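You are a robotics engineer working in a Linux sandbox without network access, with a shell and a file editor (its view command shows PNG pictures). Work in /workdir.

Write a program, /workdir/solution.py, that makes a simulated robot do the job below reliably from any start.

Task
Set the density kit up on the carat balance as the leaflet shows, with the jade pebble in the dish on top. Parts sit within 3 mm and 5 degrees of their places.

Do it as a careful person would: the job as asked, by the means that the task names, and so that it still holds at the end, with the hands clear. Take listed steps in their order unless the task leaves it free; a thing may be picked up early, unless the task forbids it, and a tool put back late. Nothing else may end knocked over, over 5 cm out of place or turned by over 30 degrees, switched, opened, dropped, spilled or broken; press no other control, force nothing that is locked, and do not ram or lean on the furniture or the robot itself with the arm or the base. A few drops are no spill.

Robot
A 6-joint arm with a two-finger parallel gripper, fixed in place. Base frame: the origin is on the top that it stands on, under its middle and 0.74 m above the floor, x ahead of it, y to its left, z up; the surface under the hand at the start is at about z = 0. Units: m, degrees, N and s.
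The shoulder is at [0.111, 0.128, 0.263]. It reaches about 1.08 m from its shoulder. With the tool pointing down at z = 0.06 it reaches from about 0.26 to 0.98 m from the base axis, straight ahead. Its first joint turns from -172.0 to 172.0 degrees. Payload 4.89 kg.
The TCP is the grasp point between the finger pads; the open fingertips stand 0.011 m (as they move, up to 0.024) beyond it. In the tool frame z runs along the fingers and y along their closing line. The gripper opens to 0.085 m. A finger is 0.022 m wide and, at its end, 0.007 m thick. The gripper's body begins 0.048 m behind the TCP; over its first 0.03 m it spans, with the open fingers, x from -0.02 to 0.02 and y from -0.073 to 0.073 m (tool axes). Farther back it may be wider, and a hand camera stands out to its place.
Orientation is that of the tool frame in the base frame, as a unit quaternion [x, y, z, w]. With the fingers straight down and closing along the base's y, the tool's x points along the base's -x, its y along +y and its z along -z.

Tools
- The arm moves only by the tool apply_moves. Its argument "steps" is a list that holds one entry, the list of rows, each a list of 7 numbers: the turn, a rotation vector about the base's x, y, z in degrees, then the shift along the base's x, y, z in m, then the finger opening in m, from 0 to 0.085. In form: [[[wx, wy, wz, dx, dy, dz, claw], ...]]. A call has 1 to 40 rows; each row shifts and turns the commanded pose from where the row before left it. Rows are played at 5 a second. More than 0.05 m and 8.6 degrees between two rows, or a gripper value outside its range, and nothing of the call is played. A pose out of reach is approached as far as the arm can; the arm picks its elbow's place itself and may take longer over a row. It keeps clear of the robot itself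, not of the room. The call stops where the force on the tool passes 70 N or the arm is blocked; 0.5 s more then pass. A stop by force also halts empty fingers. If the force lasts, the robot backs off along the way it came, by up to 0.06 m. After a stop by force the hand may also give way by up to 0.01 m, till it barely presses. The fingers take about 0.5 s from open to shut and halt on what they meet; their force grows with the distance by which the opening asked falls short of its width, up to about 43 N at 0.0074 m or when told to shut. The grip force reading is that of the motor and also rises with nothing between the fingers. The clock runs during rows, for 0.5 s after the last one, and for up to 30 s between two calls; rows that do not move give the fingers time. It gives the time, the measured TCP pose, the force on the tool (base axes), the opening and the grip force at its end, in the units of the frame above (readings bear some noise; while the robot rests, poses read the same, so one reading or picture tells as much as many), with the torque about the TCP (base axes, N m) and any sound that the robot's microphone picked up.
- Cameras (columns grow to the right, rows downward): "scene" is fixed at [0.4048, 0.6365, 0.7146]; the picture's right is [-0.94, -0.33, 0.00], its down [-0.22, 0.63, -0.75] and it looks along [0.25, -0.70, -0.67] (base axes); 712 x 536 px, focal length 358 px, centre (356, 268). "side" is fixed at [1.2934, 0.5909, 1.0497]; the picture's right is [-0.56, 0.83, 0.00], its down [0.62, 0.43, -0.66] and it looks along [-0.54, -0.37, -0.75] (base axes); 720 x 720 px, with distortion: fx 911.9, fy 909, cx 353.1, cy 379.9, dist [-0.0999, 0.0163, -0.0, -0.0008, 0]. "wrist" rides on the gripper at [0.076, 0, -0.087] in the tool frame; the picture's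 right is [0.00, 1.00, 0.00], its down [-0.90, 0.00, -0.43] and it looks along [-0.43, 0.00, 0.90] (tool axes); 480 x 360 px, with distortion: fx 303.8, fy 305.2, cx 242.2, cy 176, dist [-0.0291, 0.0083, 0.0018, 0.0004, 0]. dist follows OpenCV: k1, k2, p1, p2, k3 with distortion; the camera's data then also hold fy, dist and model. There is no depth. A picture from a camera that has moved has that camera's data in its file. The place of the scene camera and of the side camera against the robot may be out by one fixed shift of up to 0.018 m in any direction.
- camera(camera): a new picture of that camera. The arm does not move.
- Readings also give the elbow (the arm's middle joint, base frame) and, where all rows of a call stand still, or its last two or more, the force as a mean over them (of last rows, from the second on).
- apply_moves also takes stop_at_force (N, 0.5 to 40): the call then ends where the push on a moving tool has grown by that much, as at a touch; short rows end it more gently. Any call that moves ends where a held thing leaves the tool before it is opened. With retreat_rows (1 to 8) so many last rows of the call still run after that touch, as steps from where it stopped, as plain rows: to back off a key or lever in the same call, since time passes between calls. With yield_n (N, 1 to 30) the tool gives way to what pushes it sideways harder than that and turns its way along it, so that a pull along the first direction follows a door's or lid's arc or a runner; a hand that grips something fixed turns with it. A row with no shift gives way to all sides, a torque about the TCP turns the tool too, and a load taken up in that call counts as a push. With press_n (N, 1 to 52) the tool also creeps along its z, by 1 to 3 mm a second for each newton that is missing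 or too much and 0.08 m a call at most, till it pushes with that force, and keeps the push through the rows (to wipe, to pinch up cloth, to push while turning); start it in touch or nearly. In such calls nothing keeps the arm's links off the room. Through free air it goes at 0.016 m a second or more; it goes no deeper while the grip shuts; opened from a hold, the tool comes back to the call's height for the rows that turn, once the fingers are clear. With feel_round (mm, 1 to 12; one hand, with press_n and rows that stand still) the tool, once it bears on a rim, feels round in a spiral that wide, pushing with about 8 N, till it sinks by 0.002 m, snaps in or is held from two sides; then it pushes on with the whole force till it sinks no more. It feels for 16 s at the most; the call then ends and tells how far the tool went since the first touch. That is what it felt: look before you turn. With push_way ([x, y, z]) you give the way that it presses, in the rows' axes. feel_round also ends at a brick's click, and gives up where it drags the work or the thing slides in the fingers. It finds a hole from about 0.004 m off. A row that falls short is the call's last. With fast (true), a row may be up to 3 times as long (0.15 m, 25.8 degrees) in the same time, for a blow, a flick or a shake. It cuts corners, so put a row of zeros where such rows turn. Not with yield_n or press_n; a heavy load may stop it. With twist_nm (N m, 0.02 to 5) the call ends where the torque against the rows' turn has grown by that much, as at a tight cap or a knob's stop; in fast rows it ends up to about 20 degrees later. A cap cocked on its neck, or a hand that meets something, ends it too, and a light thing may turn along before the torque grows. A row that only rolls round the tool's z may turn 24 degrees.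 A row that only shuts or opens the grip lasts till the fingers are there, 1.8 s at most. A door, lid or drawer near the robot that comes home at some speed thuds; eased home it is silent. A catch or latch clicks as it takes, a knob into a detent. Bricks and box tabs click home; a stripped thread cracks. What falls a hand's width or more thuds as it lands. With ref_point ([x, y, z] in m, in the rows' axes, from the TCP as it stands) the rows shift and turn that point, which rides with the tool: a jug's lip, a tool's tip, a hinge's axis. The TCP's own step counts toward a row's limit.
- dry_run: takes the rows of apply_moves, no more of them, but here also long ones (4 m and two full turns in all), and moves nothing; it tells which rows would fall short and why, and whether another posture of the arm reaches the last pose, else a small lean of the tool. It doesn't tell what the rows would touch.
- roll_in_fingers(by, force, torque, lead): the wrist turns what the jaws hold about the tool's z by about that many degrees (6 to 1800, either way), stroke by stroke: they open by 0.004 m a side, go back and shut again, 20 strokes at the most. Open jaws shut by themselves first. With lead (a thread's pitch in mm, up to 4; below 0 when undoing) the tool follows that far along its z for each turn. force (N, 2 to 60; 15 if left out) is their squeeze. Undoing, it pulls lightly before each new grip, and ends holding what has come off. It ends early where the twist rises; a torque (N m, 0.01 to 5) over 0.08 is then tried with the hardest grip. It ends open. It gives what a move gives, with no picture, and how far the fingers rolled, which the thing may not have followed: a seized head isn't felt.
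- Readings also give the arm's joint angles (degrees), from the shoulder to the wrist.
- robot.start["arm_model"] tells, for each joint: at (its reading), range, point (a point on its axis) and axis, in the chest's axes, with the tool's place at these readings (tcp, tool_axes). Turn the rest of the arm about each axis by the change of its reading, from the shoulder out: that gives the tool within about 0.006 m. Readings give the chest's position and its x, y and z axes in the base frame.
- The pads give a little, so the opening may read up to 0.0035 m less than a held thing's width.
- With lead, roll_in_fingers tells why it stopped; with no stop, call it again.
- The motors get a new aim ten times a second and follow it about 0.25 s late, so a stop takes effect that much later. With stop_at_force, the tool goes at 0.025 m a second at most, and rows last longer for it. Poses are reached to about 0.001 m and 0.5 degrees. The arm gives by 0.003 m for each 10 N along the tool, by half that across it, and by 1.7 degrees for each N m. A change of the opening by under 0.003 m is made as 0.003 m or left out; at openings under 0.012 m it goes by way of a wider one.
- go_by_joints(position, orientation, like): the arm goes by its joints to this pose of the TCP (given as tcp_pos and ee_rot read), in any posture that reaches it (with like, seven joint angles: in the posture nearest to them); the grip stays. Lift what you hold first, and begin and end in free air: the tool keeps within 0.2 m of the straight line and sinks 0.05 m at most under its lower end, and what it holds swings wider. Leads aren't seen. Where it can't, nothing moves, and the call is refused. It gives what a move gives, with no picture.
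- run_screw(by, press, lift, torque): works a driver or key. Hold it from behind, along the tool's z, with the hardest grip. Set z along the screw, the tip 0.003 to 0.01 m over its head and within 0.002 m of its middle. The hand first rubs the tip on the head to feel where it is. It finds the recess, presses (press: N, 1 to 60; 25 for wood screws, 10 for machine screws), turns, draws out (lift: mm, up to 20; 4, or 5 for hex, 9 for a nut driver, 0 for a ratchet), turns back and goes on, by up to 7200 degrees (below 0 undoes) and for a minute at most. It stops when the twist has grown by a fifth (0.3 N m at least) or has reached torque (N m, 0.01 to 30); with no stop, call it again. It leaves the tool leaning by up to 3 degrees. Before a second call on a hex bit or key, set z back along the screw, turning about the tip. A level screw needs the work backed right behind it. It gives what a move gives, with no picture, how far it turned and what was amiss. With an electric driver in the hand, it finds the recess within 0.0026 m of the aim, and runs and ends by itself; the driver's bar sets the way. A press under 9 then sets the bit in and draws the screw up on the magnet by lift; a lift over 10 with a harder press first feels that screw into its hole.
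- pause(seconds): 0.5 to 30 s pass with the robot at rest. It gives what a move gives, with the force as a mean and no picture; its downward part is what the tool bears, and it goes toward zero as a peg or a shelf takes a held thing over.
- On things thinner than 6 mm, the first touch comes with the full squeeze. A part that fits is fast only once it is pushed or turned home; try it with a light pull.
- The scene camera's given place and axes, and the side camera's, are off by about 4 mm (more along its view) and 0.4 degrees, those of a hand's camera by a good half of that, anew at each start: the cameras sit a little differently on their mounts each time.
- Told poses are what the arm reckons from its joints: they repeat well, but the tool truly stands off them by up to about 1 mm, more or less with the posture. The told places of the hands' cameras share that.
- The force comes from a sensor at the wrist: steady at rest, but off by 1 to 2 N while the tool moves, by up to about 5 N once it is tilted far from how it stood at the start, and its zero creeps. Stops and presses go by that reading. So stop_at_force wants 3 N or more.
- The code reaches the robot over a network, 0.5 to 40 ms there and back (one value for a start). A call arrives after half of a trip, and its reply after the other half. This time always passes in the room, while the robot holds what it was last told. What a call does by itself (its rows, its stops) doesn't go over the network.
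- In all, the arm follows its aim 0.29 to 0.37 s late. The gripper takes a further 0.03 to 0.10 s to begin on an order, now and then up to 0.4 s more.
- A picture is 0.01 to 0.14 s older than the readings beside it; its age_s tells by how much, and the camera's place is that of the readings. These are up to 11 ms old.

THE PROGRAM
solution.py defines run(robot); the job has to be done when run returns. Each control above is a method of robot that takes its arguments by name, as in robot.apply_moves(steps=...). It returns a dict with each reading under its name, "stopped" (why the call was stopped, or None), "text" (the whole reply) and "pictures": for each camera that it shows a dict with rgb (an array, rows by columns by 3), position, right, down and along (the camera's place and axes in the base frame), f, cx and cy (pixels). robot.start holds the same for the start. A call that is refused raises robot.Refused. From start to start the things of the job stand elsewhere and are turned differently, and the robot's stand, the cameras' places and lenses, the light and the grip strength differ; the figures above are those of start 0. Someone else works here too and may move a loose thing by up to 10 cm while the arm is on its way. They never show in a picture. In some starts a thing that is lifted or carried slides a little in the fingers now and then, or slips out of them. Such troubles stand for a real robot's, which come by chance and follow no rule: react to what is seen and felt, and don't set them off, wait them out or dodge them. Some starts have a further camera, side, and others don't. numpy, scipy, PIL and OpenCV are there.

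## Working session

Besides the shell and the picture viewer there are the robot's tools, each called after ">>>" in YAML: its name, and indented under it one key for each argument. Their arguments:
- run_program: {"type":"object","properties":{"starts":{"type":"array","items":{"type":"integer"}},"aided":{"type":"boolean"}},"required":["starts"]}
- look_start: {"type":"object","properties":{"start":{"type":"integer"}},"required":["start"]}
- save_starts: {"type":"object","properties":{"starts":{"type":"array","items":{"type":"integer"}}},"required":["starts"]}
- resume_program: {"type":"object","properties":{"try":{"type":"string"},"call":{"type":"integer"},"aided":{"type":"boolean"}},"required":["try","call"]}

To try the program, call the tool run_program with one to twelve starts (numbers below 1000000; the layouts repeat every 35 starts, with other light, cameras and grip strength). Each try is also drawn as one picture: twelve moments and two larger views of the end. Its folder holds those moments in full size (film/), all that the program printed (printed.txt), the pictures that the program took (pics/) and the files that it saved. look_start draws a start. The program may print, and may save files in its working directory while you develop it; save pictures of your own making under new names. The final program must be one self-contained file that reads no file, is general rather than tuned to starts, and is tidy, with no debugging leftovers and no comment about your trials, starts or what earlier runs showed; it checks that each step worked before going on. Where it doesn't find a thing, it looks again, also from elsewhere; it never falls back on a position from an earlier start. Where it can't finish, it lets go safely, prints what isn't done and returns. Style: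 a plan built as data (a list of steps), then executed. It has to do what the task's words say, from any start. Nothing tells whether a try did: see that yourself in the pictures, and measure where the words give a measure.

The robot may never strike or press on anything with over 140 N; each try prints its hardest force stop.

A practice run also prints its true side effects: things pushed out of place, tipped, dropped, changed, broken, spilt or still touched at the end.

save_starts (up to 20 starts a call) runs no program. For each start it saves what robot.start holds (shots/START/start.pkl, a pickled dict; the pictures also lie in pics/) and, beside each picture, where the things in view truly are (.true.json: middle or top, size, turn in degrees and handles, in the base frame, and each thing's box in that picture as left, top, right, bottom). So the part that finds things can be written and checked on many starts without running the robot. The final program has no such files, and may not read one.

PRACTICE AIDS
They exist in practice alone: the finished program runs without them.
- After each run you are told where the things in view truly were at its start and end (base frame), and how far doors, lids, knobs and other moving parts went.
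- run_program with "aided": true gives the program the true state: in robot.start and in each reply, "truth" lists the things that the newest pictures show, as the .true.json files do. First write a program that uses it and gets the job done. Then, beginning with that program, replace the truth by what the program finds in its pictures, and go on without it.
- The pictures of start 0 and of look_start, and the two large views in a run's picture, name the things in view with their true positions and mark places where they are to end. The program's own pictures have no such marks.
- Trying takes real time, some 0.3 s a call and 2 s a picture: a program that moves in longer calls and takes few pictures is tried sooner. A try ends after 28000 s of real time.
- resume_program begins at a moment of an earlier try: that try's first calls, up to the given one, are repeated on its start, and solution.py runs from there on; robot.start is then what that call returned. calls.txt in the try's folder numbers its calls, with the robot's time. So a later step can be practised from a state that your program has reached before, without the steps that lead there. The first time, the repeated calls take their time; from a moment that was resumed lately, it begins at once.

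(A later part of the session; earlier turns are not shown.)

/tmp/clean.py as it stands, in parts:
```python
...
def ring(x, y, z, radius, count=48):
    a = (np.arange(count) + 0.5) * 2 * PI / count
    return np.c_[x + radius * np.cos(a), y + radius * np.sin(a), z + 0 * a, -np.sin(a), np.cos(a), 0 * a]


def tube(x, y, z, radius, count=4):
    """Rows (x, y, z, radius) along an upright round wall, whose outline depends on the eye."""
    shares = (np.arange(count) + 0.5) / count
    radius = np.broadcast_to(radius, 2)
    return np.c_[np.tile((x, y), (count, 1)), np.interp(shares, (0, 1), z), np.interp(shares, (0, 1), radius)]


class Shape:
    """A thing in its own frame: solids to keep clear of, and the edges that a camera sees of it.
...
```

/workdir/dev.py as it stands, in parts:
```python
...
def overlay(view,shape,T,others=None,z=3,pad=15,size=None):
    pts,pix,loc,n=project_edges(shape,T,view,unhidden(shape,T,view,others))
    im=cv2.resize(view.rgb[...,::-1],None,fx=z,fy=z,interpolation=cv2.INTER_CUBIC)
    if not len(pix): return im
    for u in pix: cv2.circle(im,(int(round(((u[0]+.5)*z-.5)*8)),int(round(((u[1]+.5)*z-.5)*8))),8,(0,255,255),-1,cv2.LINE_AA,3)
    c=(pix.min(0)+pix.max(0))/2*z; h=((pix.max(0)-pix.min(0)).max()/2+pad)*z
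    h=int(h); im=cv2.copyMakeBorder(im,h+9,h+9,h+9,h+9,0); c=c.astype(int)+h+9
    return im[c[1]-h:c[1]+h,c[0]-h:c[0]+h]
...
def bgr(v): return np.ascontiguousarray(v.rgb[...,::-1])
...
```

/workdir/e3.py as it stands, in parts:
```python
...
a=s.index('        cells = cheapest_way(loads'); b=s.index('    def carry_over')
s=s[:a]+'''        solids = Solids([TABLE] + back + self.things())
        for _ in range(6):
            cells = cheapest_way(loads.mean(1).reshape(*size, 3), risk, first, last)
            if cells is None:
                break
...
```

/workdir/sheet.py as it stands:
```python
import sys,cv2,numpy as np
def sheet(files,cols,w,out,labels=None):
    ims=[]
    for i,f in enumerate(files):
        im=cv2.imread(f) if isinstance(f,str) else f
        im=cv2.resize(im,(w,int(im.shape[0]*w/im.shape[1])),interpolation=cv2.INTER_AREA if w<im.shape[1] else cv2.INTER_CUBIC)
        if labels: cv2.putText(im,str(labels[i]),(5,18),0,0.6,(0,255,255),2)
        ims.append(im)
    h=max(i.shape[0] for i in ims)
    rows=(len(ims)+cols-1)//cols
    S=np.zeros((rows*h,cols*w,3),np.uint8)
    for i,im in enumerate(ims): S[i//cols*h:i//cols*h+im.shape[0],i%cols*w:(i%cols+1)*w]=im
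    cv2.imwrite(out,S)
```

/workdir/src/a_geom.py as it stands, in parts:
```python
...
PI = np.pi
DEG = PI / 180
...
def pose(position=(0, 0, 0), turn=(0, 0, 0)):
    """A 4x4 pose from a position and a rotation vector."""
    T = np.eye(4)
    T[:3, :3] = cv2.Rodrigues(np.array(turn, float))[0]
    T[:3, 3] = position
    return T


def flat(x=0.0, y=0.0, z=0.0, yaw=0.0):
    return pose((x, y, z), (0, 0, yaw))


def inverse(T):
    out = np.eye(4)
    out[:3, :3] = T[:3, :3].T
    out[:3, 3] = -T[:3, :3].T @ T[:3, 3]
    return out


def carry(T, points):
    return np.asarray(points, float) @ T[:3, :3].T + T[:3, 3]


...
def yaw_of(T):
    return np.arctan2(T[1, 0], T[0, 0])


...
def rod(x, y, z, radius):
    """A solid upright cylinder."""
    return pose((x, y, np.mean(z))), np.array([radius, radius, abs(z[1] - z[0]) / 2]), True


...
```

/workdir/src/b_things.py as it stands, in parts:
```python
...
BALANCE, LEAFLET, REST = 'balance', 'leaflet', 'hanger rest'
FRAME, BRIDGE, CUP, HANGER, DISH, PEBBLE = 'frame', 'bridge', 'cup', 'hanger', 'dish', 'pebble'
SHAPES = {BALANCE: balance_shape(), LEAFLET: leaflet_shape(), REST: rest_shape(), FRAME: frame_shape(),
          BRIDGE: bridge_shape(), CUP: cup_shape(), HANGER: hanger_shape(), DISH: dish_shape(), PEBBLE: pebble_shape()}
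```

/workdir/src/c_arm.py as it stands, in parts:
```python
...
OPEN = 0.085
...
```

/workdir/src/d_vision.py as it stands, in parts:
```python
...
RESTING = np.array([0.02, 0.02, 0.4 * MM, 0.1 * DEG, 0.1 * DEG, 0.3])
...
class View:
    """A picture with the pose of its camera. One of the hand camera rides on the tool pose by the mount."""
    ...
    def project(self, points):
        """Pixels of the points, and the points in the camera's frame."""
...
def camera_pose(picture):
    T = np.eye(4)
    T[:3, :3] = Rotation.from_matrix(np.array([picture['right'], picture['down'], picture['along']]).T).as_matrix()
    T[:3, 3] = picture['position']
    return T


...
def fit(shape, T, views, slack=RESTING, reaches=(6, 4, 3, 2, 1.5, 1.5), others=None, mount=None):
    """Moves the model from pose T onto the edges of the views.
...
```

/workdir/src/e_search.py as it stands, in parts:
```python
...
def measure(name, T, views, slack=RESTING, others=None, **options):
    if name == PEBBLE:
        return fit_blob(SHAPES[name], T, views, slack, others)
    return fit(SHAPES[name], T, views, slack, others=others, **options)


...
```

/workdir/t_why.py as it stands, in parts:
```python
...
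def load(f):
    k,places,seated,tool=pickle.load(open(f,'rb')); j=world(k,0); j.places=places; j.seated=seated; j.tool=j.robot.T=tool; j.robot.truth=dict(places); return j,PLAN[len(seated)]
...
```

View /tmp/a.png

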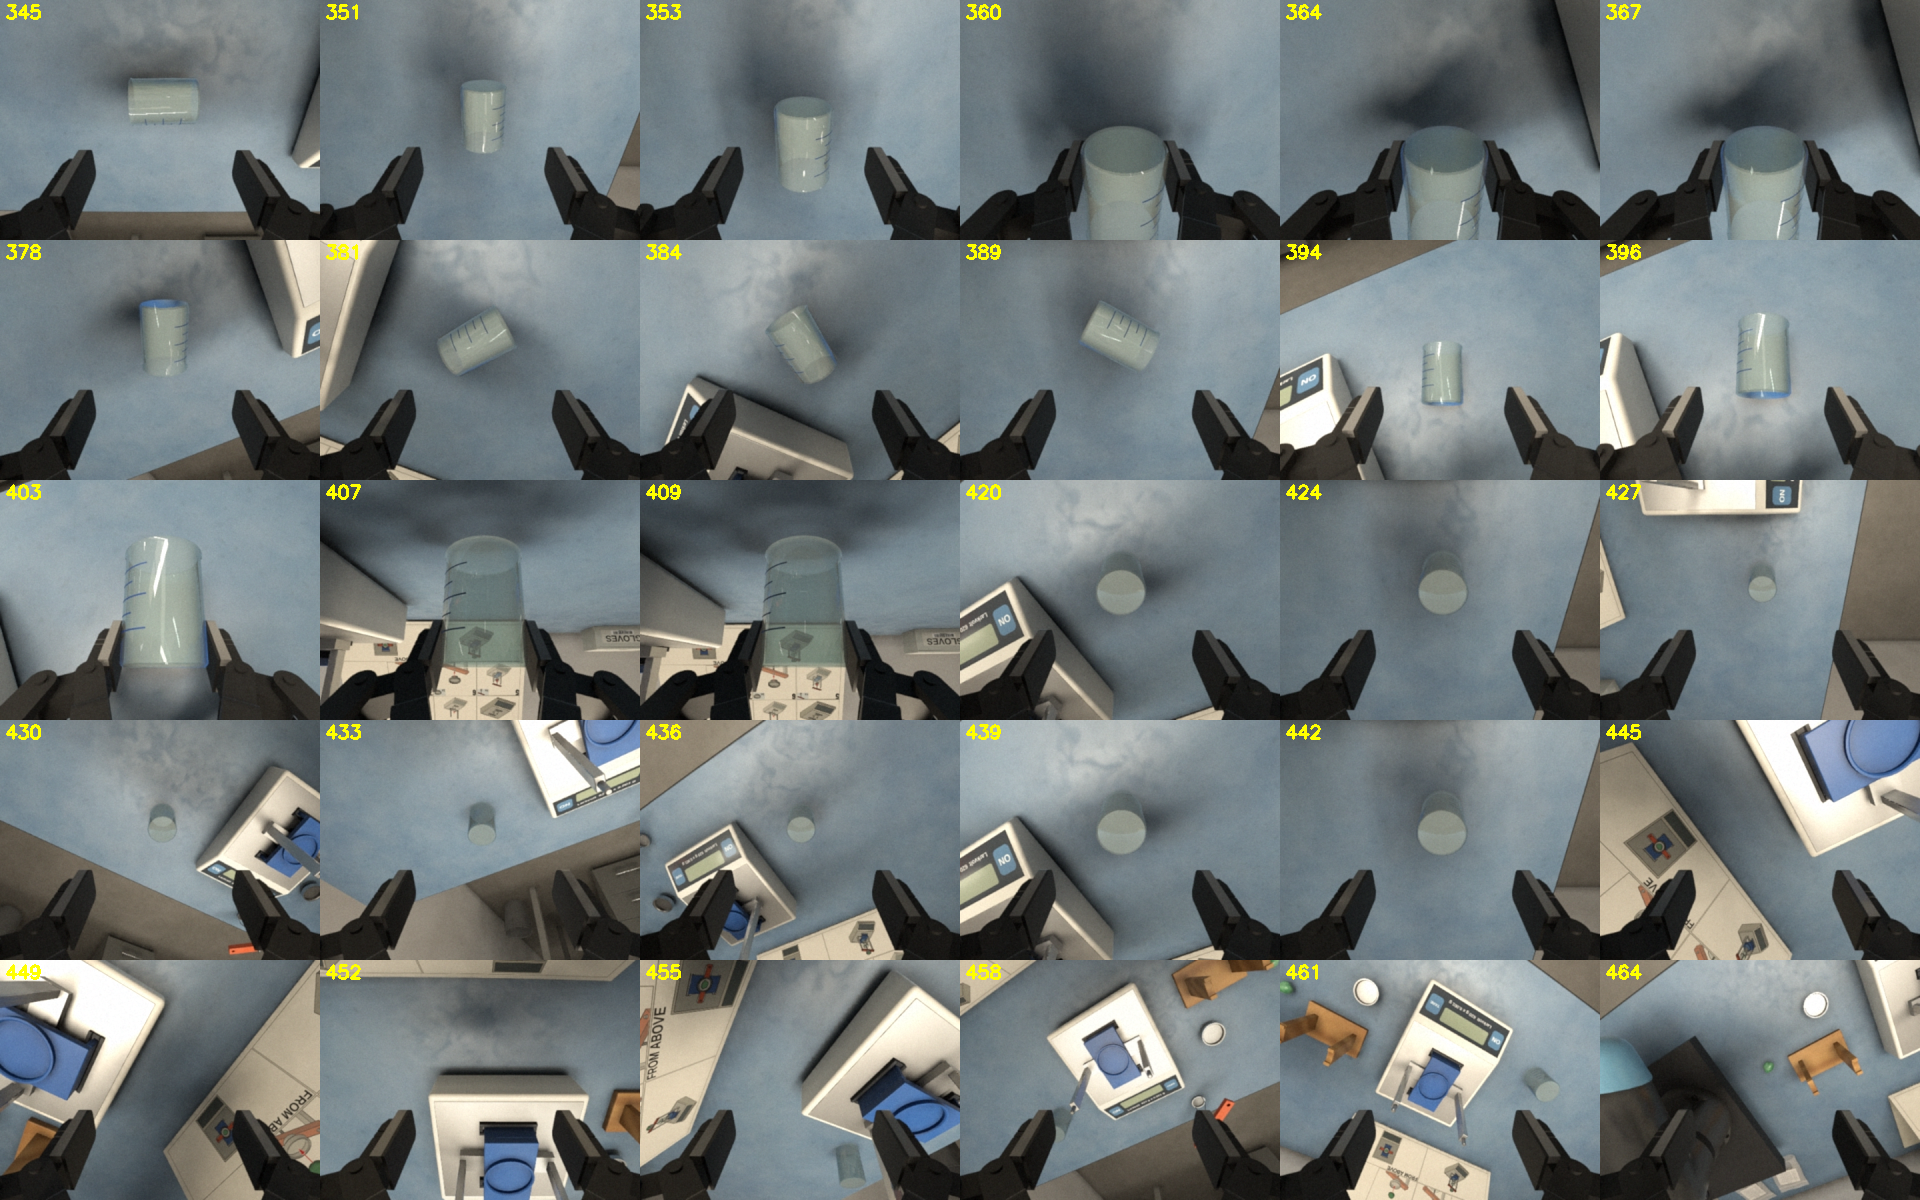

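```bash
cd /workdir && cat > t_clean.py <<'EOF'
from dev import *
def pic(run,i):
    d=json.load(open(f'/workdir/runs/{run}/pics/{i:03d}_wrist.json'))
    d['rgb']=cv2.imread(f'/workdir/runs/{run}/pics/{i:03d}_wrist.png')[...,::-1].copy()
    return d
_SIN, _COS = np.sin(25.5 * DEG), np.cos(25.5 * DEG)
def views_of(run,ids,opening=OPEN,mount=None):
    p0=pic(run,0)
    tool0=None
    M=np.array([[0, -_COS, -_SIN, 0.0757], [1, 0, 0, 0], [0, -_SIN, _COS, -0.087], [0, 0, 0, 1]]) 
    mount=M.copy() if mount is None else mount
    return [View(pic(run,i),camera_pose(pic(run,i))@inverse(M),mount,opening) for i in ids],mount
def ids_of(run): return sorted(int(os.path.basename(f)[:3]) for f in glob.glob(f'/workdir/runs/{run}/pics/*_wrist.png'))
EOF
cat > /tmp/t1.py <<'EOF'
import sys; sys.path.insert(0,'/workdir')
from t_clean import *
run='039_start1007'
ids=ids_of(run)
V,m=views_of(run,ids[1:14])
B=flat(0.55,-0.015,0,0)
for yaw in (0,PI):
    f=fit(SHAPES[BALANCE],flat(0.55,-0.015,0,yaw),V,reaches=(10,8,6,4,3,2,1.5)); print(yaw,f.merit,f.pose[:3,3],yaw_of(f.pose)/DEG)
    if f.merit>.4: B=f.pose
f=fit(SHAPES[BALANCE],B,V,reaches=(6,6,4,3,2,1.5,1.5),mount=m); print(f.merit,f.pose[:3,3]); B=f.pose
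pickle.dump((m,B),open('/tmp/m1007.pkl','wb'))
ims=[]
for grp in ([420,424],[439,442],[427,430,433,436]):
    W,_=views_of(run,grp,mount=m)
    f=measure(CUP,flat(.760,.077),W,RESTING,None,reaches=(10,6,4,3,2,1.5,1.5)); print(grp,f.merit,f.support,f.seen,f.pose[:3,3])
    for v in W[:2]:
        ims.append(overlay(v,SHAPES[CUP],f.pose,z=4)); 
        ims.append(overlay(v,SHAPES[CUP],f.pose@flat(z=5),z=4)*0 if False else None)
        pix=v.project(carry(f.pose,np.array([[0,0,.035]])))[0][0].astype(int)
        ims[-1]=cv2.resize(bgr(v)[pix[1]-70:pix[1]+70,pix[0]-70:pix[0]+70],None,fx=4,fy=4,interpolation=cv2.INTER_CUBIC)
sheet(ims[:8],4,480,'/tmp/a.png')
EOF
OMP_NUM_THREADS=1 python /tmp/t1.py
```

```text
0 0.4921497147299334 [ 0.54990538 -0.01442511 -0.00070471] 0.25958073215748023
3.141592653589793 0.4408684581781197 [ 0.55002044 -0.01438746 -0.00065042] 179.89428728836722
0.6210829805804883 [ 0.5491604  -0.01485197 -0.00031208]
[420, 424] 0.3216283838118187 0.340729286161637 2.25 [ 0.75985624  0.07932419 -0.00018448]
[439, 442] 0.35092063552433544 0.37783280499749156 2.25 [0.75954621 0.07382149 0.00002386]
[427, 430, 433, 436] 0.5118866145917367 0.5462592327569021 4.571428571428571 [ 0.75904342  0.0766101  -0.00040195]
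```

View /tmp/a.png

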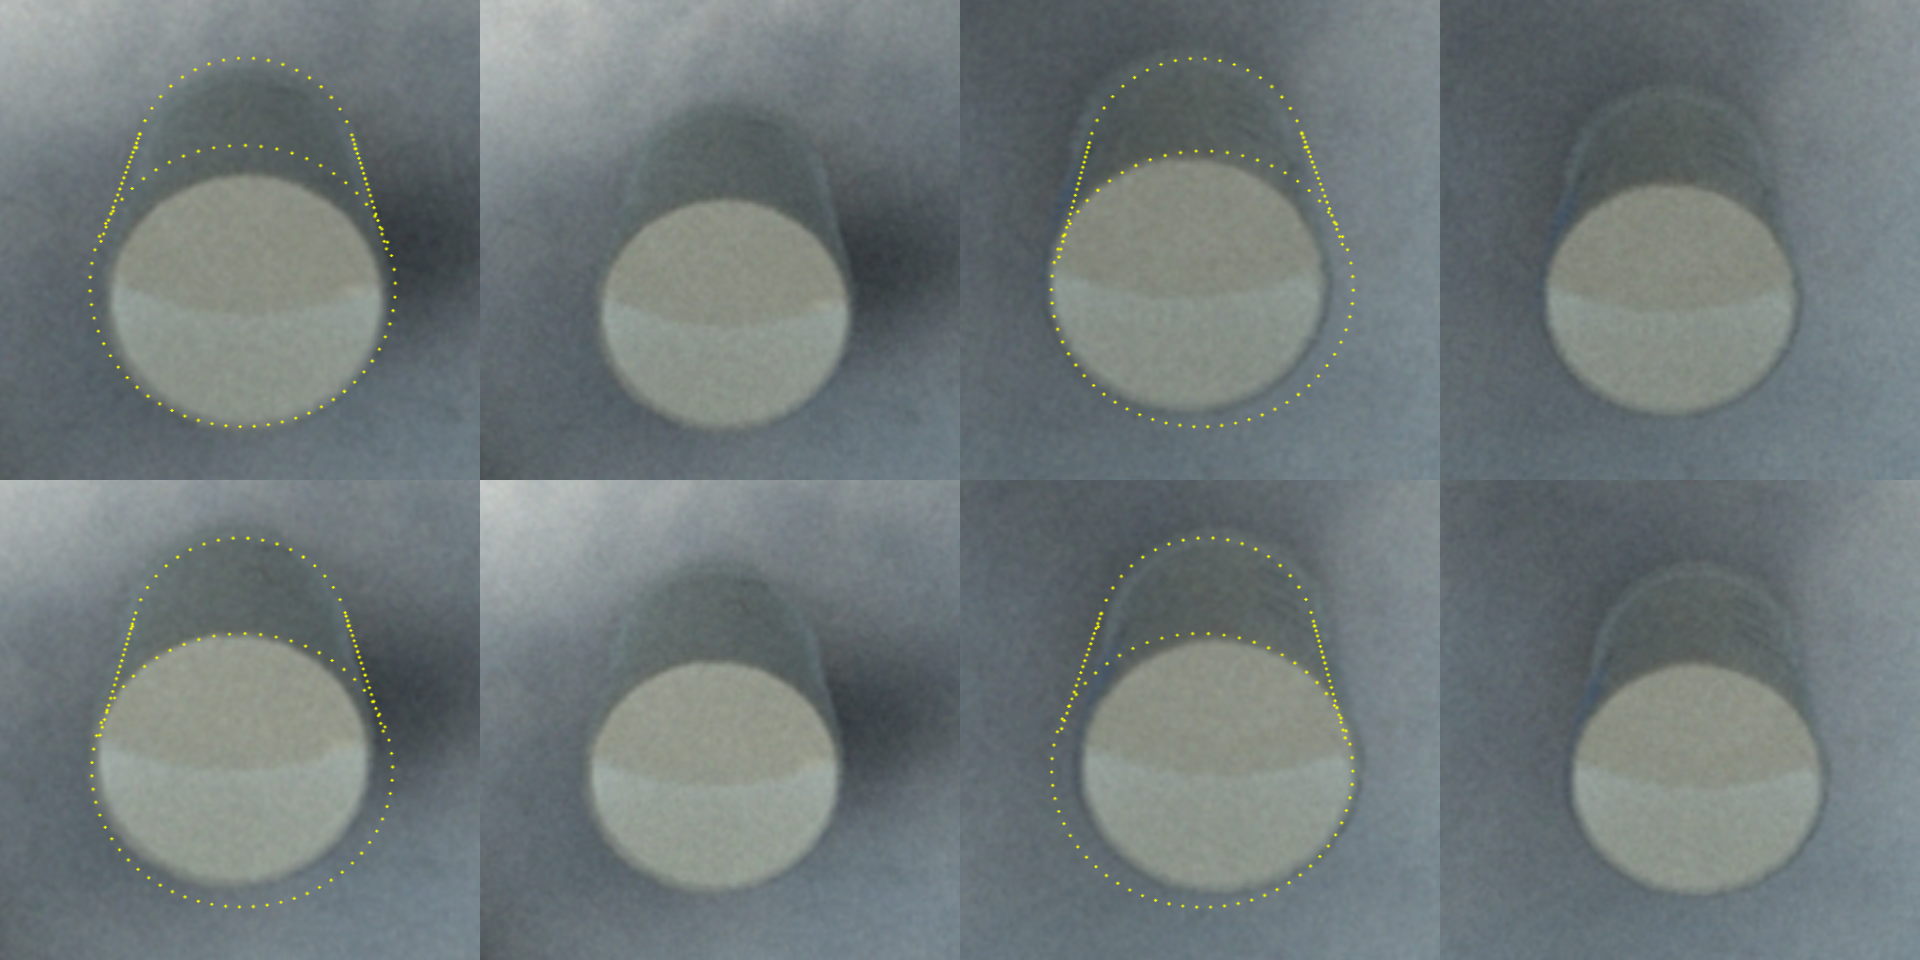

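```bash
cd /workdir && python -c "
from sheet import sheet
ids=[206,209,213,215,221,224,227,229,232,240,243,246,249,253,257,259,266,269,272,275,278,281,285,288,291,295,297,304,312,315,319,322,325,328,331,335]
sheet([f'runs/039_start1007/pics/{i:03d}_wrist.png' for i in ids],6,320,'/tmp/a.png',ids)
"; sed -n '400,424p' runs/039_start1007/calls.txt | cut -c1-200
```

```text
400 786.8 s apply_moves
401 786.9 s camera
402 786.9 s dry_run
403 794.6 s apply_moves
404 794.7 s camera
405 794.8 s dry_run
406 798.1 s apply_moves
407 798.1 s camera
408 798.6 s dry_run
409 801.5 s apply_moves
410 801.6 s camera
411 801.7 s dry_run
412 806.6 s apply_moves
413 806.6 s camera
414 806.7 s dry_run
415 810.0 s apply_moves
416 810.1 s camera
417 810.1 s dry_run
418 814.3 s apply_moves
419 814.3 s camera
420 814.5 s dry_run
421 820.8 s apply_moves
422 820.8 s camera
423 820.9 s dry_run
424 824.4 s apply_moves
```

View /tmp/a.png

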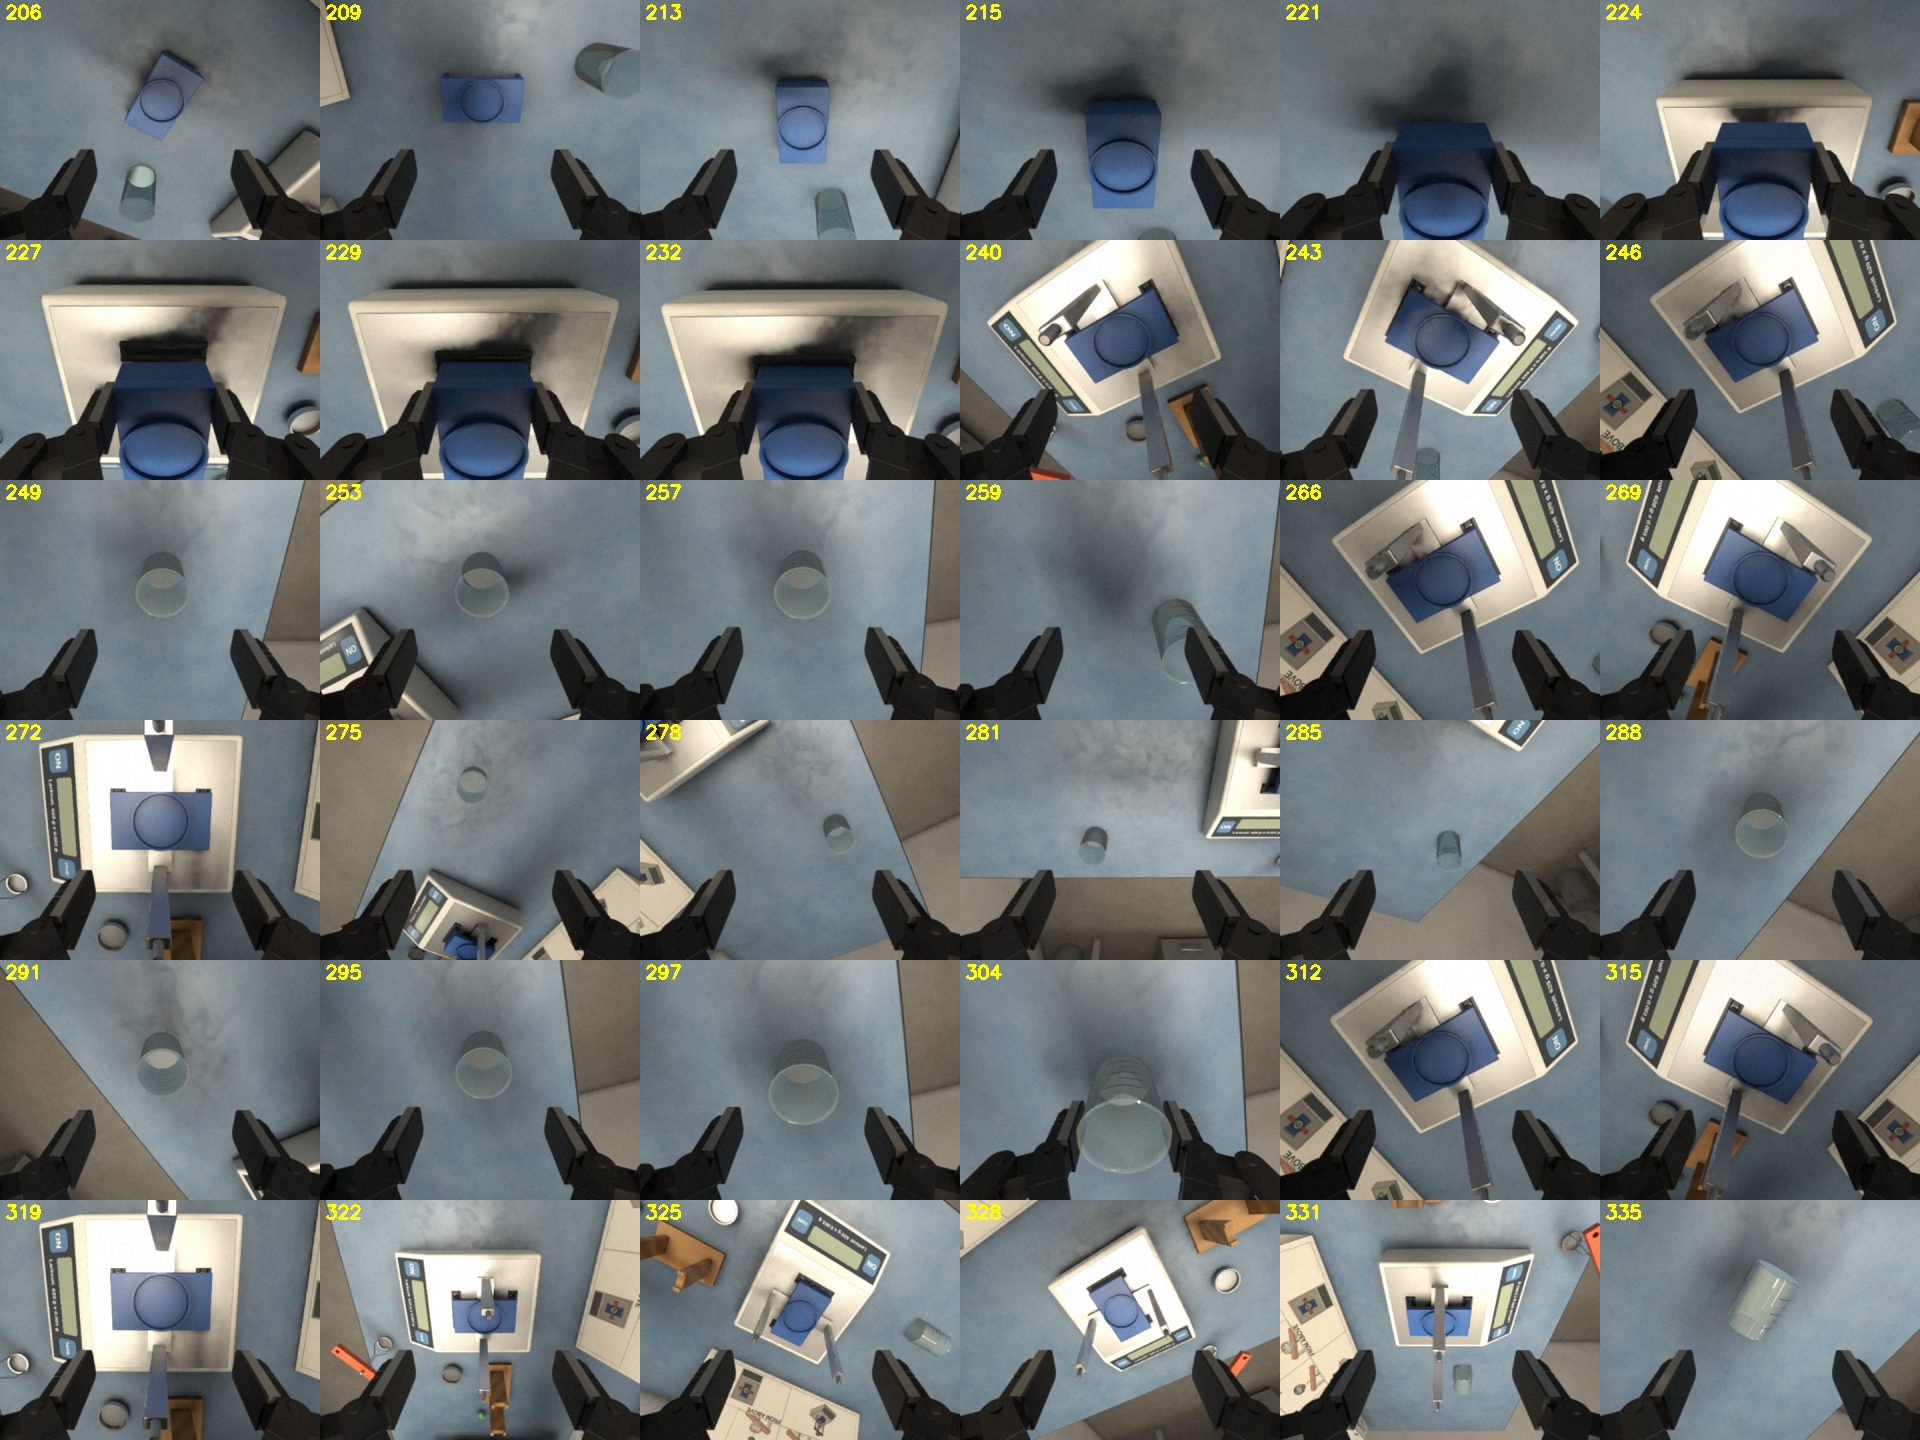

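```bash
cd /workdir && cat src/b_shape.py src/i_pick.py
```

```text
def stroke(start, end, step=0.003):
    """Points and tangents along a straight edge."""
    start, end = np.array(start, float), np.array(end, float)
    count = max(1, round(np.linalg.norm(end - start) / step + 0.01))
    shares = (np.arange(count)[:, None] + 0.5) / count
    return np.c_[start + shares * (end - start), np.tile(unit(end - start), (count, 1))]


def loop(corners, step=0.003):
    return np.vstack([stroke(a, b, step) for a, b in zip(corners, corners[1:] + corners[:1])])


def oblong(x, y, z, step=0.003):
    return loop([(x[0], y[0], z), (x[1], y[0], z), (x[1], y[1], z), (x[0], y[1], z)], step)


def uprights(x, y, z, step=0.003):
    return np.vstack([stroke((a, b, z[0]), (a, b, z[1]), step) for a in x for b in y])


def ring(x, y, z, radius, count=48):
    a = (np.arange(count) + 0.5) * 2 * PI / count
    return np.c_[x + radius * np.cos(a), y + radius * np.sin(a), z + 0 * a, -np.sin(a), np.cos(a), 0 * a]


def tube(x, y, z, radius, count=4):
    """Rows (x, y, z, radius) along an upright round wall, whose outline depends on the eye."""
    shares = (np.arange(count) + 0.5) / count
    radius = np.broadcast_to(radius, 2)
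    return np.c_[np.tile((x, y), (count, 1)), np.interp(shares, (0, 1), z), np.interp(shares, (0, 1), radius)]


class Shape:
    """A thing in its own frame: solids to keep clear of, and the edges that a camera sees of it.

    marks are the edges to search for from afar, undersides the further ones when it is upside down.
    period is the turn after which it looks the same, 0 if round; colour is the hue that it shows at the points skin.
    topples are the turns that lay it down on the table, tips those from which it rocks upright by itself.
    shell stands in for the solids of a hollow thing where it matters that something can lie inside.
    """

    def __init__(self, solids, edges, marks, tubes=(), opaque=None, period=PI, colour=None, skin=(),
                 undersides=(), topples=(), tips=(), shell=None):
        self.solids, self.shell, self.period = solids, shell or solids, period
        self.marks, self.all_marks = np.vstack(marks), np.vstack([*marks, *undersides])
        self.blockers = solids if opaque is None else opaque
        self.opaque, self.body = Solids(self.blockers), Solids(solids)
        self.balls = balls_in(solids)
        self.edges = np.vstack(edges)
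        self.tubes = np.vstack([np.zeros((0, 4)), *tubes])
        self.colour, self.skin = colour, np.reshape(skin, (-1, 3))
        self.middle = (self.balls[:, :3].min(0) + self.balls[:, :3].max(0)) / 2
        self.lies = [np.eye(4)] + [self.laid(pose(turn=np.multiply(turn, DEG))) for turn in topples]
        self.tips = [self.laid(pose(turn=np.multiply(turn, DEG))) for turn in tips]

    def laid(self, T):
        """The pose, turned as T is, in which the thing touches the table with its middle over the origin."""
        return shifted(T, -np.r_[carry(T, self.middle)[:2], carry(T, self.edges[:, :3])[:, 2].min()])

    def gap(self, balls):
        """The least distance from these balls, given in the thing's frame."""
        return self.body.gaps(balls[None])[0]

    def outline(self, eye):
        """Edge points and their tangents, for an eye in the thing's frame."""
        axis, radius = self.tubes[:, :3], self.tubes[:, 3:]
        toward = (eye - axis) * (1, 1, 0)
        ratio = np.minimum(radius / np.maximum(np.linalg.norm(toward, axis=1, keepdims=True), 1e-6), 1)
        toward = unit(toward)
        sides = [axis + radius * (ratio * toward + s * np.sqrt(1 - ratio ** 2) * np.cross(UP, toward)) for s in (1, -1)]
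        return np.vstack([self.edges[:, :3], *sides]), np.vstack([self.edges[:, 3:], np.tile(UP, (2 * len(axis), 1))])


# ---------------------------------------------------------------- choosing a grip

DEAD_END = 100.0


@dataclass
class Move:
    """A grip, and the pose to take the part to."""
    cost: float
    grip: Grip
    target: np.ndarray
    to_seat: bool = False


def backed(tool):
    """The tool pose drawn back along the fingers."""
    return tool @ pose((0, 0, -0.04))


def way_in(name, T, tool):
    """Tool poses from above the part at T down to this one; the last stretch runs along the fingers."""
    back = backed(tool)
    top = shifted(back, UP * max(heights(SHAPES[name].balls, T)[1] + 0.04 - back[2, 3], 0.005))
    return line(top, back) + line(back, tool)[1:]


def lean_cost(grip, T):
    """The cost of the tool's lean for this grip on a part at T; inf if it is too much or the table is in the way."""
    tool = T @ grip.pose
    lean = np.arccos(np.clip(-tool[2, 2], -1, 1))
    if lean > 66 * DEG or abs(tool[2, 1]) > 0.65 or heights(grip.hand, tool)[0] < 0.001:
        return np.inf
    return (lean / (25 * DEG)) ** 2 + 20 * tool[2, 1] ** 2


def grips_for(step, T, manners):
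    """The grips that the part at T and the table leave room for, with the tool's lean counted in their cost."""
    grips = [replace(grip, cost=grip.cost + lean_cost(grip, T)) for grip in grips_on(step, T, manners)]
    return [grip for grip in grips if np.isfinite(grip.cost)
            and SHAPES[step.part].gap(moved_balls(hand_balls(grip.width + 0.004), grip.pose)) > -0.0015]


def free_twist(name, grip):
    """A part's turn on its target: a round one till the jaws close along x, the pebble till the tool is upright."""
    if name == PEBBLE:
        return pose(SHAPES[name].middle, rotvec(TOOL_DOWN @ inverse(grip.pose))) @ pose(-SHAPES[name].middle)
    return flat(yaw=0 if SHAPES[name].period else -np.arctan2(grip.pose[1, 1], grip.pose[0, 1]))


def stopovers(name, T):
    """The ways to lay the part down that bring it nearer to upright than it is at T, the nearest first."""
    shape = SHAPES[name]
    return sorted((lie for lie in shape.lies + shape.tips if tilt_of(lie) < tilt_of(T) - 15 * DEG), key=tilt_of)


def as_it_lies(name, T):
    """The way to lay the part down that is nearest to how it is at T."""
    shape = SHAPES[name]
    same = [lie for lie in shape.lies if abs(tilt_of(lie) - tilt_of(T)) < 15 * DEG
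            and (not shape.period or np.abs(lie[2, :3]) @ np.abs(T[2, :3]) > np.cos(15 * DEG))]
    return same[0] if same else shape.laid(T if shape.period else pose(turn=(tilt_of(T), 0, 0)))


class Picker(Finder):
    """Chooses grips and places that leave room for the hand and the arm."""

    def rise(self, name, T):
        """How far the part at T has to go up to be above the things near it."""
        near = np.vstack([moved_balls(SHAPES[other].balls, P) for other, P in self.places.items()
                          if other not in (name, LEAFLET)])
        near = near[np.linalg.norm(near[:, :2] - carry(T, SHAPES[name].middle)[:2], axis=1) < 0.16]
        return max((near[:, 2] + near[:, 3]).max(initial=0) + 0.02 - heights(SHAPES[name].balls, T)[0], 0.03)

    def room_cost(self, name, T, grip, solids):
        """The cost of this grip on the part at T, on the way in and straight up with it; inf if there is no room."""
        tool = T @ grip.pose
        way, rise = way_in(name, T, tool)[::-2], UP * self.rise(name, T)
        poses = np.array(way + line(tool, shifted(tool, rise), 0.015)
                         + line(way[-1], shifted(backed(tool), 0.5 * rise), 0.015))
        joints, fine, links, _ = self.arm.solve(poses)
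        needed = poses[:, 2, 3] < max(way[-1][2, 3], tool[2, 3] + 0.05) + MM
        if not fine[needed].all() or heights(links[0], np.eye(4))[0] < 0.015:
            return np.inf
        poses, joints, cramped = poses[fine], joints[fine], 2 * (not fine.all())
        hand = np.vstack([moved_balls(hand_balls(grip.opening), inverse(T) @ step) for step in way])
        if SHAPES[name].gap(hand) < 0.0015 or (gap := self.arm.clearance(poses, grip.hand, solids).min()) < 0.0015:
            return np.inf
        stretch = max(0.0, 1 - joints[:, 2].min() / (35 * DEG))
        roll = max(0.0, np.abs(joints[:, 5]).max() / PI - 0.8)
        return 1.5 * max(0.0, 1 - gap / 0.015) + 2 * stretch + cramped + roll + 1.5 * self.balks(tool)

    def choose(self, name, T, grips, targets):
        """The best move by one of the grips that takes the part from T to one of the targets; else None."""
        options = []
        for grip in grips:
            twist = free_twist(name, grip)
            ends = [(cost, target @ twist) for target in targets
                    if np.isfinite(cost := lean_cost(grip, target @ twist))]
            if ends:
                rolls = self.arm.solve(np.array([T] + [end for _, end in ends]) @ grip.pose)[0][:, 5]
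                for (cost, end), roll in zip(ends, rolls[1:]):
                    from_behind = max(0.0, -self.bench[:3, 1] @ end[:3, :3] @ (grip.pose[:3, 3] - SHAPES[name].middle))
                    options.append(Move(grip.cost + cost + 0.1 * abs(roll - rolls[0]) + 10 * from_behind, grip, end))
        solids, best, known = Solids(self.solids([name])), Move(np.inf, None, None), {}
        for move in sorted(options, key=lambda move: move.cost):
            if move.cost > best.cost - 0.1:
                break
            if move.grip.room_cost is None:
                move.grip.room_cost = self.room_cost(name, T, move.grip, solids)
            move.cost += move.grip.room_cost
            if move.cost < best.cost - 0.1:
                key = (*np.round(move.target @ move.grip.pose, 4).flat, move.grip.opening)
                if key not in known:
                    known[key] = self.room_cost(name, move.target, move.grip, solids)
                move.cost += known[key]
                best = min(best, move, key=lambda move: move.cost)
        return best if best.grip else None

    def seats(self, step):
        """The poses in which the part may be let go over its seat."""
        turns = np.arange(0, 2 * PI - 1e-6, SHAPES[step.part].period or 15 * DEG)
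        return [self.places[step.onto] @ flat(z=step.height + step.drop, yaw=turn) for turn in turns]

    def free_spots(self, name, near, lie):
        """Free spots in easy reach and near this point: for each, the poses of a part that lies as given."""
        grid = np.array([(u, v, 0.02) for u in np.arange(-0.42, 0.43, 0.03) for v in np.arange(-0.12, 0.16, 0.03)])
        grid = carry(self.bench, grid)
        plate, half, _ = PLATE
        room = Solids([(plate, half + 0.1 * UP, False)] + self.things([name])).distance(grid)
        strain = np.maximum(np.abs(np.linalg.norm(grid[:, :2], axis=1) - 0.57) - 0.2, 0)
        worth = np.minimum(room, 0.11) - 0.05 * np.linalg.norm((grid - near)[:, :2], axis=1) - 0.3 * strain
        need = np.linalg.norm(carry(lie, SHAPES[name].edges[:, :3])[:, :2], axis=1).max() + 0.015
        spots = []
        for index in np.argsort(-worth):
            distinct = all(np.linalg.norm(grid[index] - spot) > 0.08 for spot in spots)
            if room[index] > max(need, 0.06) and distinct and len(spots) < 5:
                spots.append(grid[index])
        lies = [lie] if tilt_of(lie) < 0.01 else [lie, SHAPES[name].laid(lie @ flat(yaw=PI))]
        return [[flat(*spot[:2], 0, turn) @ one for one in lies for turn in HEADINGS[::2]] for spot in spots]

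    def next_move(self, step, T, manners=EASY, ahead=True, may_seat=True):
        """The move for the part at T: to its seat, else to a stop on the table; None if no grip serves.

        A stop is chosen, looking one move ahead, so that the part can be brought on from there.
        """
        name, grips = step.part, grips_for(step, T, manners)
        move = may_seat and self.choose(name, T, grips, self.seats(step))
        if move:
            return replace(move, to_seat=True)
        for lie in stopovers(name, T) + [as_it_lies(name, T)] * ahead:
            moves = []
            for poses in self.free_spots(name, T[:3, 3], lie):
                if not ahead and (move := self.choose(name, T, grips, poses)):
                    return move
                for alike in [poses[turn::12] for turn in range(12)] * ahead:
                    if move := self.choose(name, T, grips, alike):
                        onward = self.next_move(step, move.target, ahead=False)
                        moves.append(replace(move, cost=move.cost + (onward.cost if onward else DEAD_END)))
                if any(move.cost < DEAD_END for move in moves):
                    break
            if moves:
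                return min(moves, key=lambda move: move.cost)
        return None

    def best_touch(self, poses, opening, name):
        """Of these tool poses at a part, the one that suits the arm best and that it has room to get to; else None."""
        solids, roll = Solids([TABLE] + self.solids([name])), self.arm.roll(self.tool)
        for T in sorted(poses, key=lambda T: 5 * T[2, 2] + 0.1 * abs(self.arm.roll(T) - roll) + self.balks(T)):
            way = line(T, backed(T)) + line(backed(T), self.overhead(backed(T)))
            if self.arm.clearance(way, hand_balls(opening), solids).min() > MM:
                return T
        return None

    def pushes(self, name, T):
        """The shifts by which the part at T can slide freely, those first that bring it farthest into the open."""
        body, middle = moved_balls(SHAPES[name].balls, T), carry(T, SHAPES[name].middle)
        solids, options = Solids(STAND + self.solids([name])), []
        for heading, far in itertools.product(HEADINGS, (0.03, 0.06, 0.09)):
            push = carry(flat(yaw=yaw_of(self.bench) + heading), (far, 0, 0))
            gaps = solids.gaps(np.array([body + (*share * push[:2], 0.002, 0) for share in np.linspace(0, 1, 10)]))
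            headroom = solids.distance(np.array([(*(middle + push)[:2], 0.12)]))[0]
            if gaps.min() > min(gaps[0], 0) - MM and CLUTTER < carry(inverse(self.bench), middle + push)[1] < 0.22:
                options.append((min(gaps[-1], 0.04) + min(headroom, 0.12) - 0.1 * far, push))
        return [push for _, push in sorted(options, key=lambda option: -option[0])]

    def next_push(self, name, T):
        """The best push that the tips of the shut fingers have room to give the part at T: its start and its shift."""
        shape, hand, solids = SHAPES[name], hand_balls(0.0), Solids([TABLE] + self.solids([name]))
        body, middle = moved_balls(shape.balls, T), carry(T, shape.middle)
        for push in self.pushes(name, T):
            behind = ((middle - body[:, :3]) @ unit(push) + body[:, 3]).max() + 0.015
            tip = np.r_[(middle - behind * unit(push))[:2], heights(shape.balls, T)[0] + 0.01]
            starts = [tool_pose(tip, yaw, pitch) @ pose((0, 0, -fingertip(0)))
                      for yaw in HEADINGS for pitch in np.arange(-45, 46, 15) * DEG]
            starts = [start for start in starts if shape.gap(moved_balls(hand, inverse(T) @ start)) > MM
                      and self.arm.clearance(line(start, shifted(start, push), 0.015), hand, solids).min() > MM]
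            if (start := self.best_touch(starts, 0.0, name)) is not None:
                return start, push
        raise Unable(f'there is no room to grip the {name}, or to push it into the open')
```

```bash
cd /workdir && cat > /tmp/t2.py <<'EOF'
import sys; sys.path.insert(0,'/workdir')
from t_clean import *
run='039_start1007'
ims=[]
for i,(x,y,h) in {345:(245,150,80),353:(245,215,90),381:(237,150,80),396:(245,170,90),403:(245,190,120),407:(245,185,120),297:(245,180,90),304:(245,235,120)}.items():
    im=cv2.imread(f'/workdir/runs/{run}/pics/{i:03d}_wrist.png')
    ims.append(cv2.resize(im[y-h:y+h,x-h:x+h],(480,480),interpolation=cv2.INTER_CUBIC))
sheet(ims,4,480,'/tmp/a.png',[345,353,381,396,403,407,297,304])
EOF
OMP_NUM_THREADS=1 python /tmp/t2.py
```

```text
(no output)
```

View /tmp/a.png

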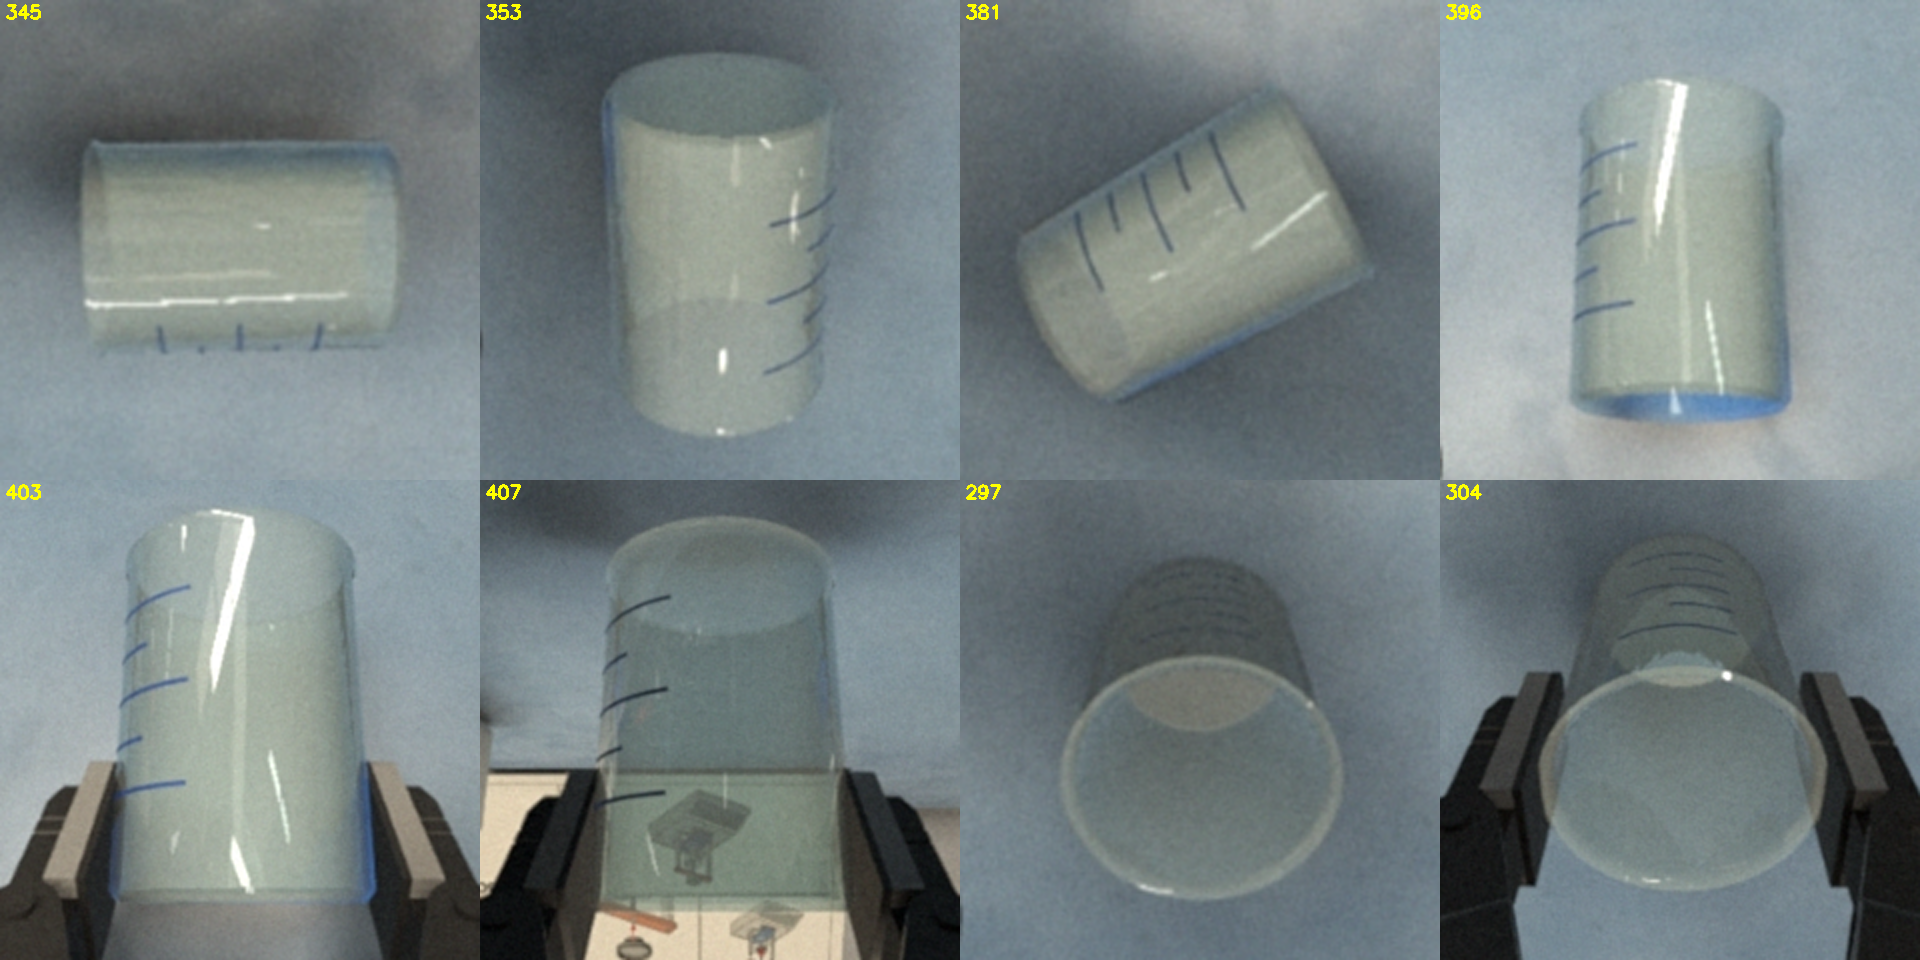

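```bash
cd /workdir && cat > /tmp/t3.py <<'EOF'
import sys; sys.path.insert(0,'/workdir')
from t_clean import *
run='039_start1007'
m,B=pickle.load(open('/tmp/m1007.pkl','rb'))
def cup(rb,zb=0.0,both=False):
    edges = [ring(0, 0, 0.0695, 0.0259, 64), ring(0, 0, zb, rb)]+([ring(0,0,0.0003,0.0248)] if both else [])
    marks = [ring(0, 0, 0.0695, 0.0255, 40), ring(0, 0, 0, 0.0248, 40)]
    return Shape([rod(0, 0, (0, 0.07), 0.026)], edges, marks, [tube(0, 0, (0, 0.0695), (0.0248, 0.0254), 20)],
                 [rod(0, 0, (0.0005, 0.02), min(0.0248,rb) if not both else .0248)], 0)
down=flat(.760,.077,.0695)@pose(turn=(PI,0,0))
W,_=views_of(run,[420,424,439,442],mount=m)
for rb in np.arange(.022,.0251,.0003):
    s=cup(rb)
    s.edges=s.edges[64:]; s.tubes=s.tubes[:0]
    f=fit(s,down,W,RESTING*(1,1,10,1,1,1),reaches=(10,6,4,3,2,1.5,1.5))
    print(round(rb,4),round(f.support,3),round(f.seen,2),(f.pose[:3,3]*1000).round(1))
print('whole')
for grp in ([420,424],[439,442],[427,430,433,436]):
    W,_=views_of(run,grp,mount=m)
    for nm,s in (('now',SHAPES[CUP]),('.0233',cup(.0233)),('both',cup(.0233,both=True))):
        f=fit(s,down,W,RESTING,reaches=(10,6,4,3,2,1.5,1.5)); g=fit(s,flat(.76,.077),W,RESTING,reaches=(10,6,4,3,2,1.5,1.5))
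        print(grp,nm,'down',round(f.merit,2),(f.pose[:3,3]*1000).round(1),'up',round(g.merit,2))
EOF
OMP_NUM_THREADS=1 python /tmp/t3.py; grep -l "felt open" runs/*/notes.txt | while read f; do echo $f; grep "felt open" $f; done
```

```text
0.022 0.425 4.0 [758.9  77.4  70.7]
0.0223 0.487 4.0 [759.   77.3  70.1]
0.0226 0.641 4.0 [759.2  77.   69.4]
0.0229 0.788 4.0 [759.2  76.7  68.8]
0.0232 0.899 4.0 [759.   76.5  68.3]
0.0235 0.79 4.0 [759.4  76.5  67.6]
0.0238 0.637 4.0 [759.7  76.2  67. ]
0.0241 0.529 4.0 [758.8  77.8  69.2]
0.0244 0.499 4.0 [759.6  77.7  67.9]
0.0247 0.49 4.0 [760.4  77.5  67.2]
0.025 0.444 4.0 [760.8  77.4  67. ]
whole
[420, 424] now down 0.38 [756.7  77.2  69.5] up 0.32
[420, 424] .0233 down 0.57 [759.   76.6  68.9] up 0.32
[420, 424] both down 0.46 [759.   76.7  69. ] up 0.32
[439, 442] now down 0.39 [759.4  76.5  69.7] up 0.35
[439, 442] .0233 down 0.55 [759.   76.5  69. ] up 0.35
[439, 442] both down 0.44 [759.   76.5  69.1] up 0.34
[427, 430, 433, 436] now down 0.57 [759.   77.7  69.5] up 0.51
[427, 430, 433, 436] .0233 down 0.63 [758.9  77.   69.1] up 0.5
[427, 430, 433, 436] both down 0.58 [758.9  77.3  69.5] up 0.5
runs/024_start120/notes.txt
[85|250] event cup felt open=True 0.0006
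runs/027_start12/notes.txt
[115|362] event cup felt open=True 0.0008
runs/028_start19/notes.txt
[80|236] event cup felt open=True 0.0011
runs/030_start19/notes.txt
[51|148] event cup felt open=True 0.0004
runs/034_start234/notes.txt
[72|208] event cup felt open=True 0.0009
runs/034_start236/notes.txt
[91|256] event cup felt open=True 0.0008
runs/034_start237/notes.txt
[81|229] event cup felt open=True 0.0007
runs/034_start239/notes.txt
[123|363] event cup felt open=True 0.0010
runs/034_start240/notes.txt
[88|261] event cup felt open=True 0.0007
runs/035_start244/notes.txt
[65|189] event cup felt open=True 0.0006
```

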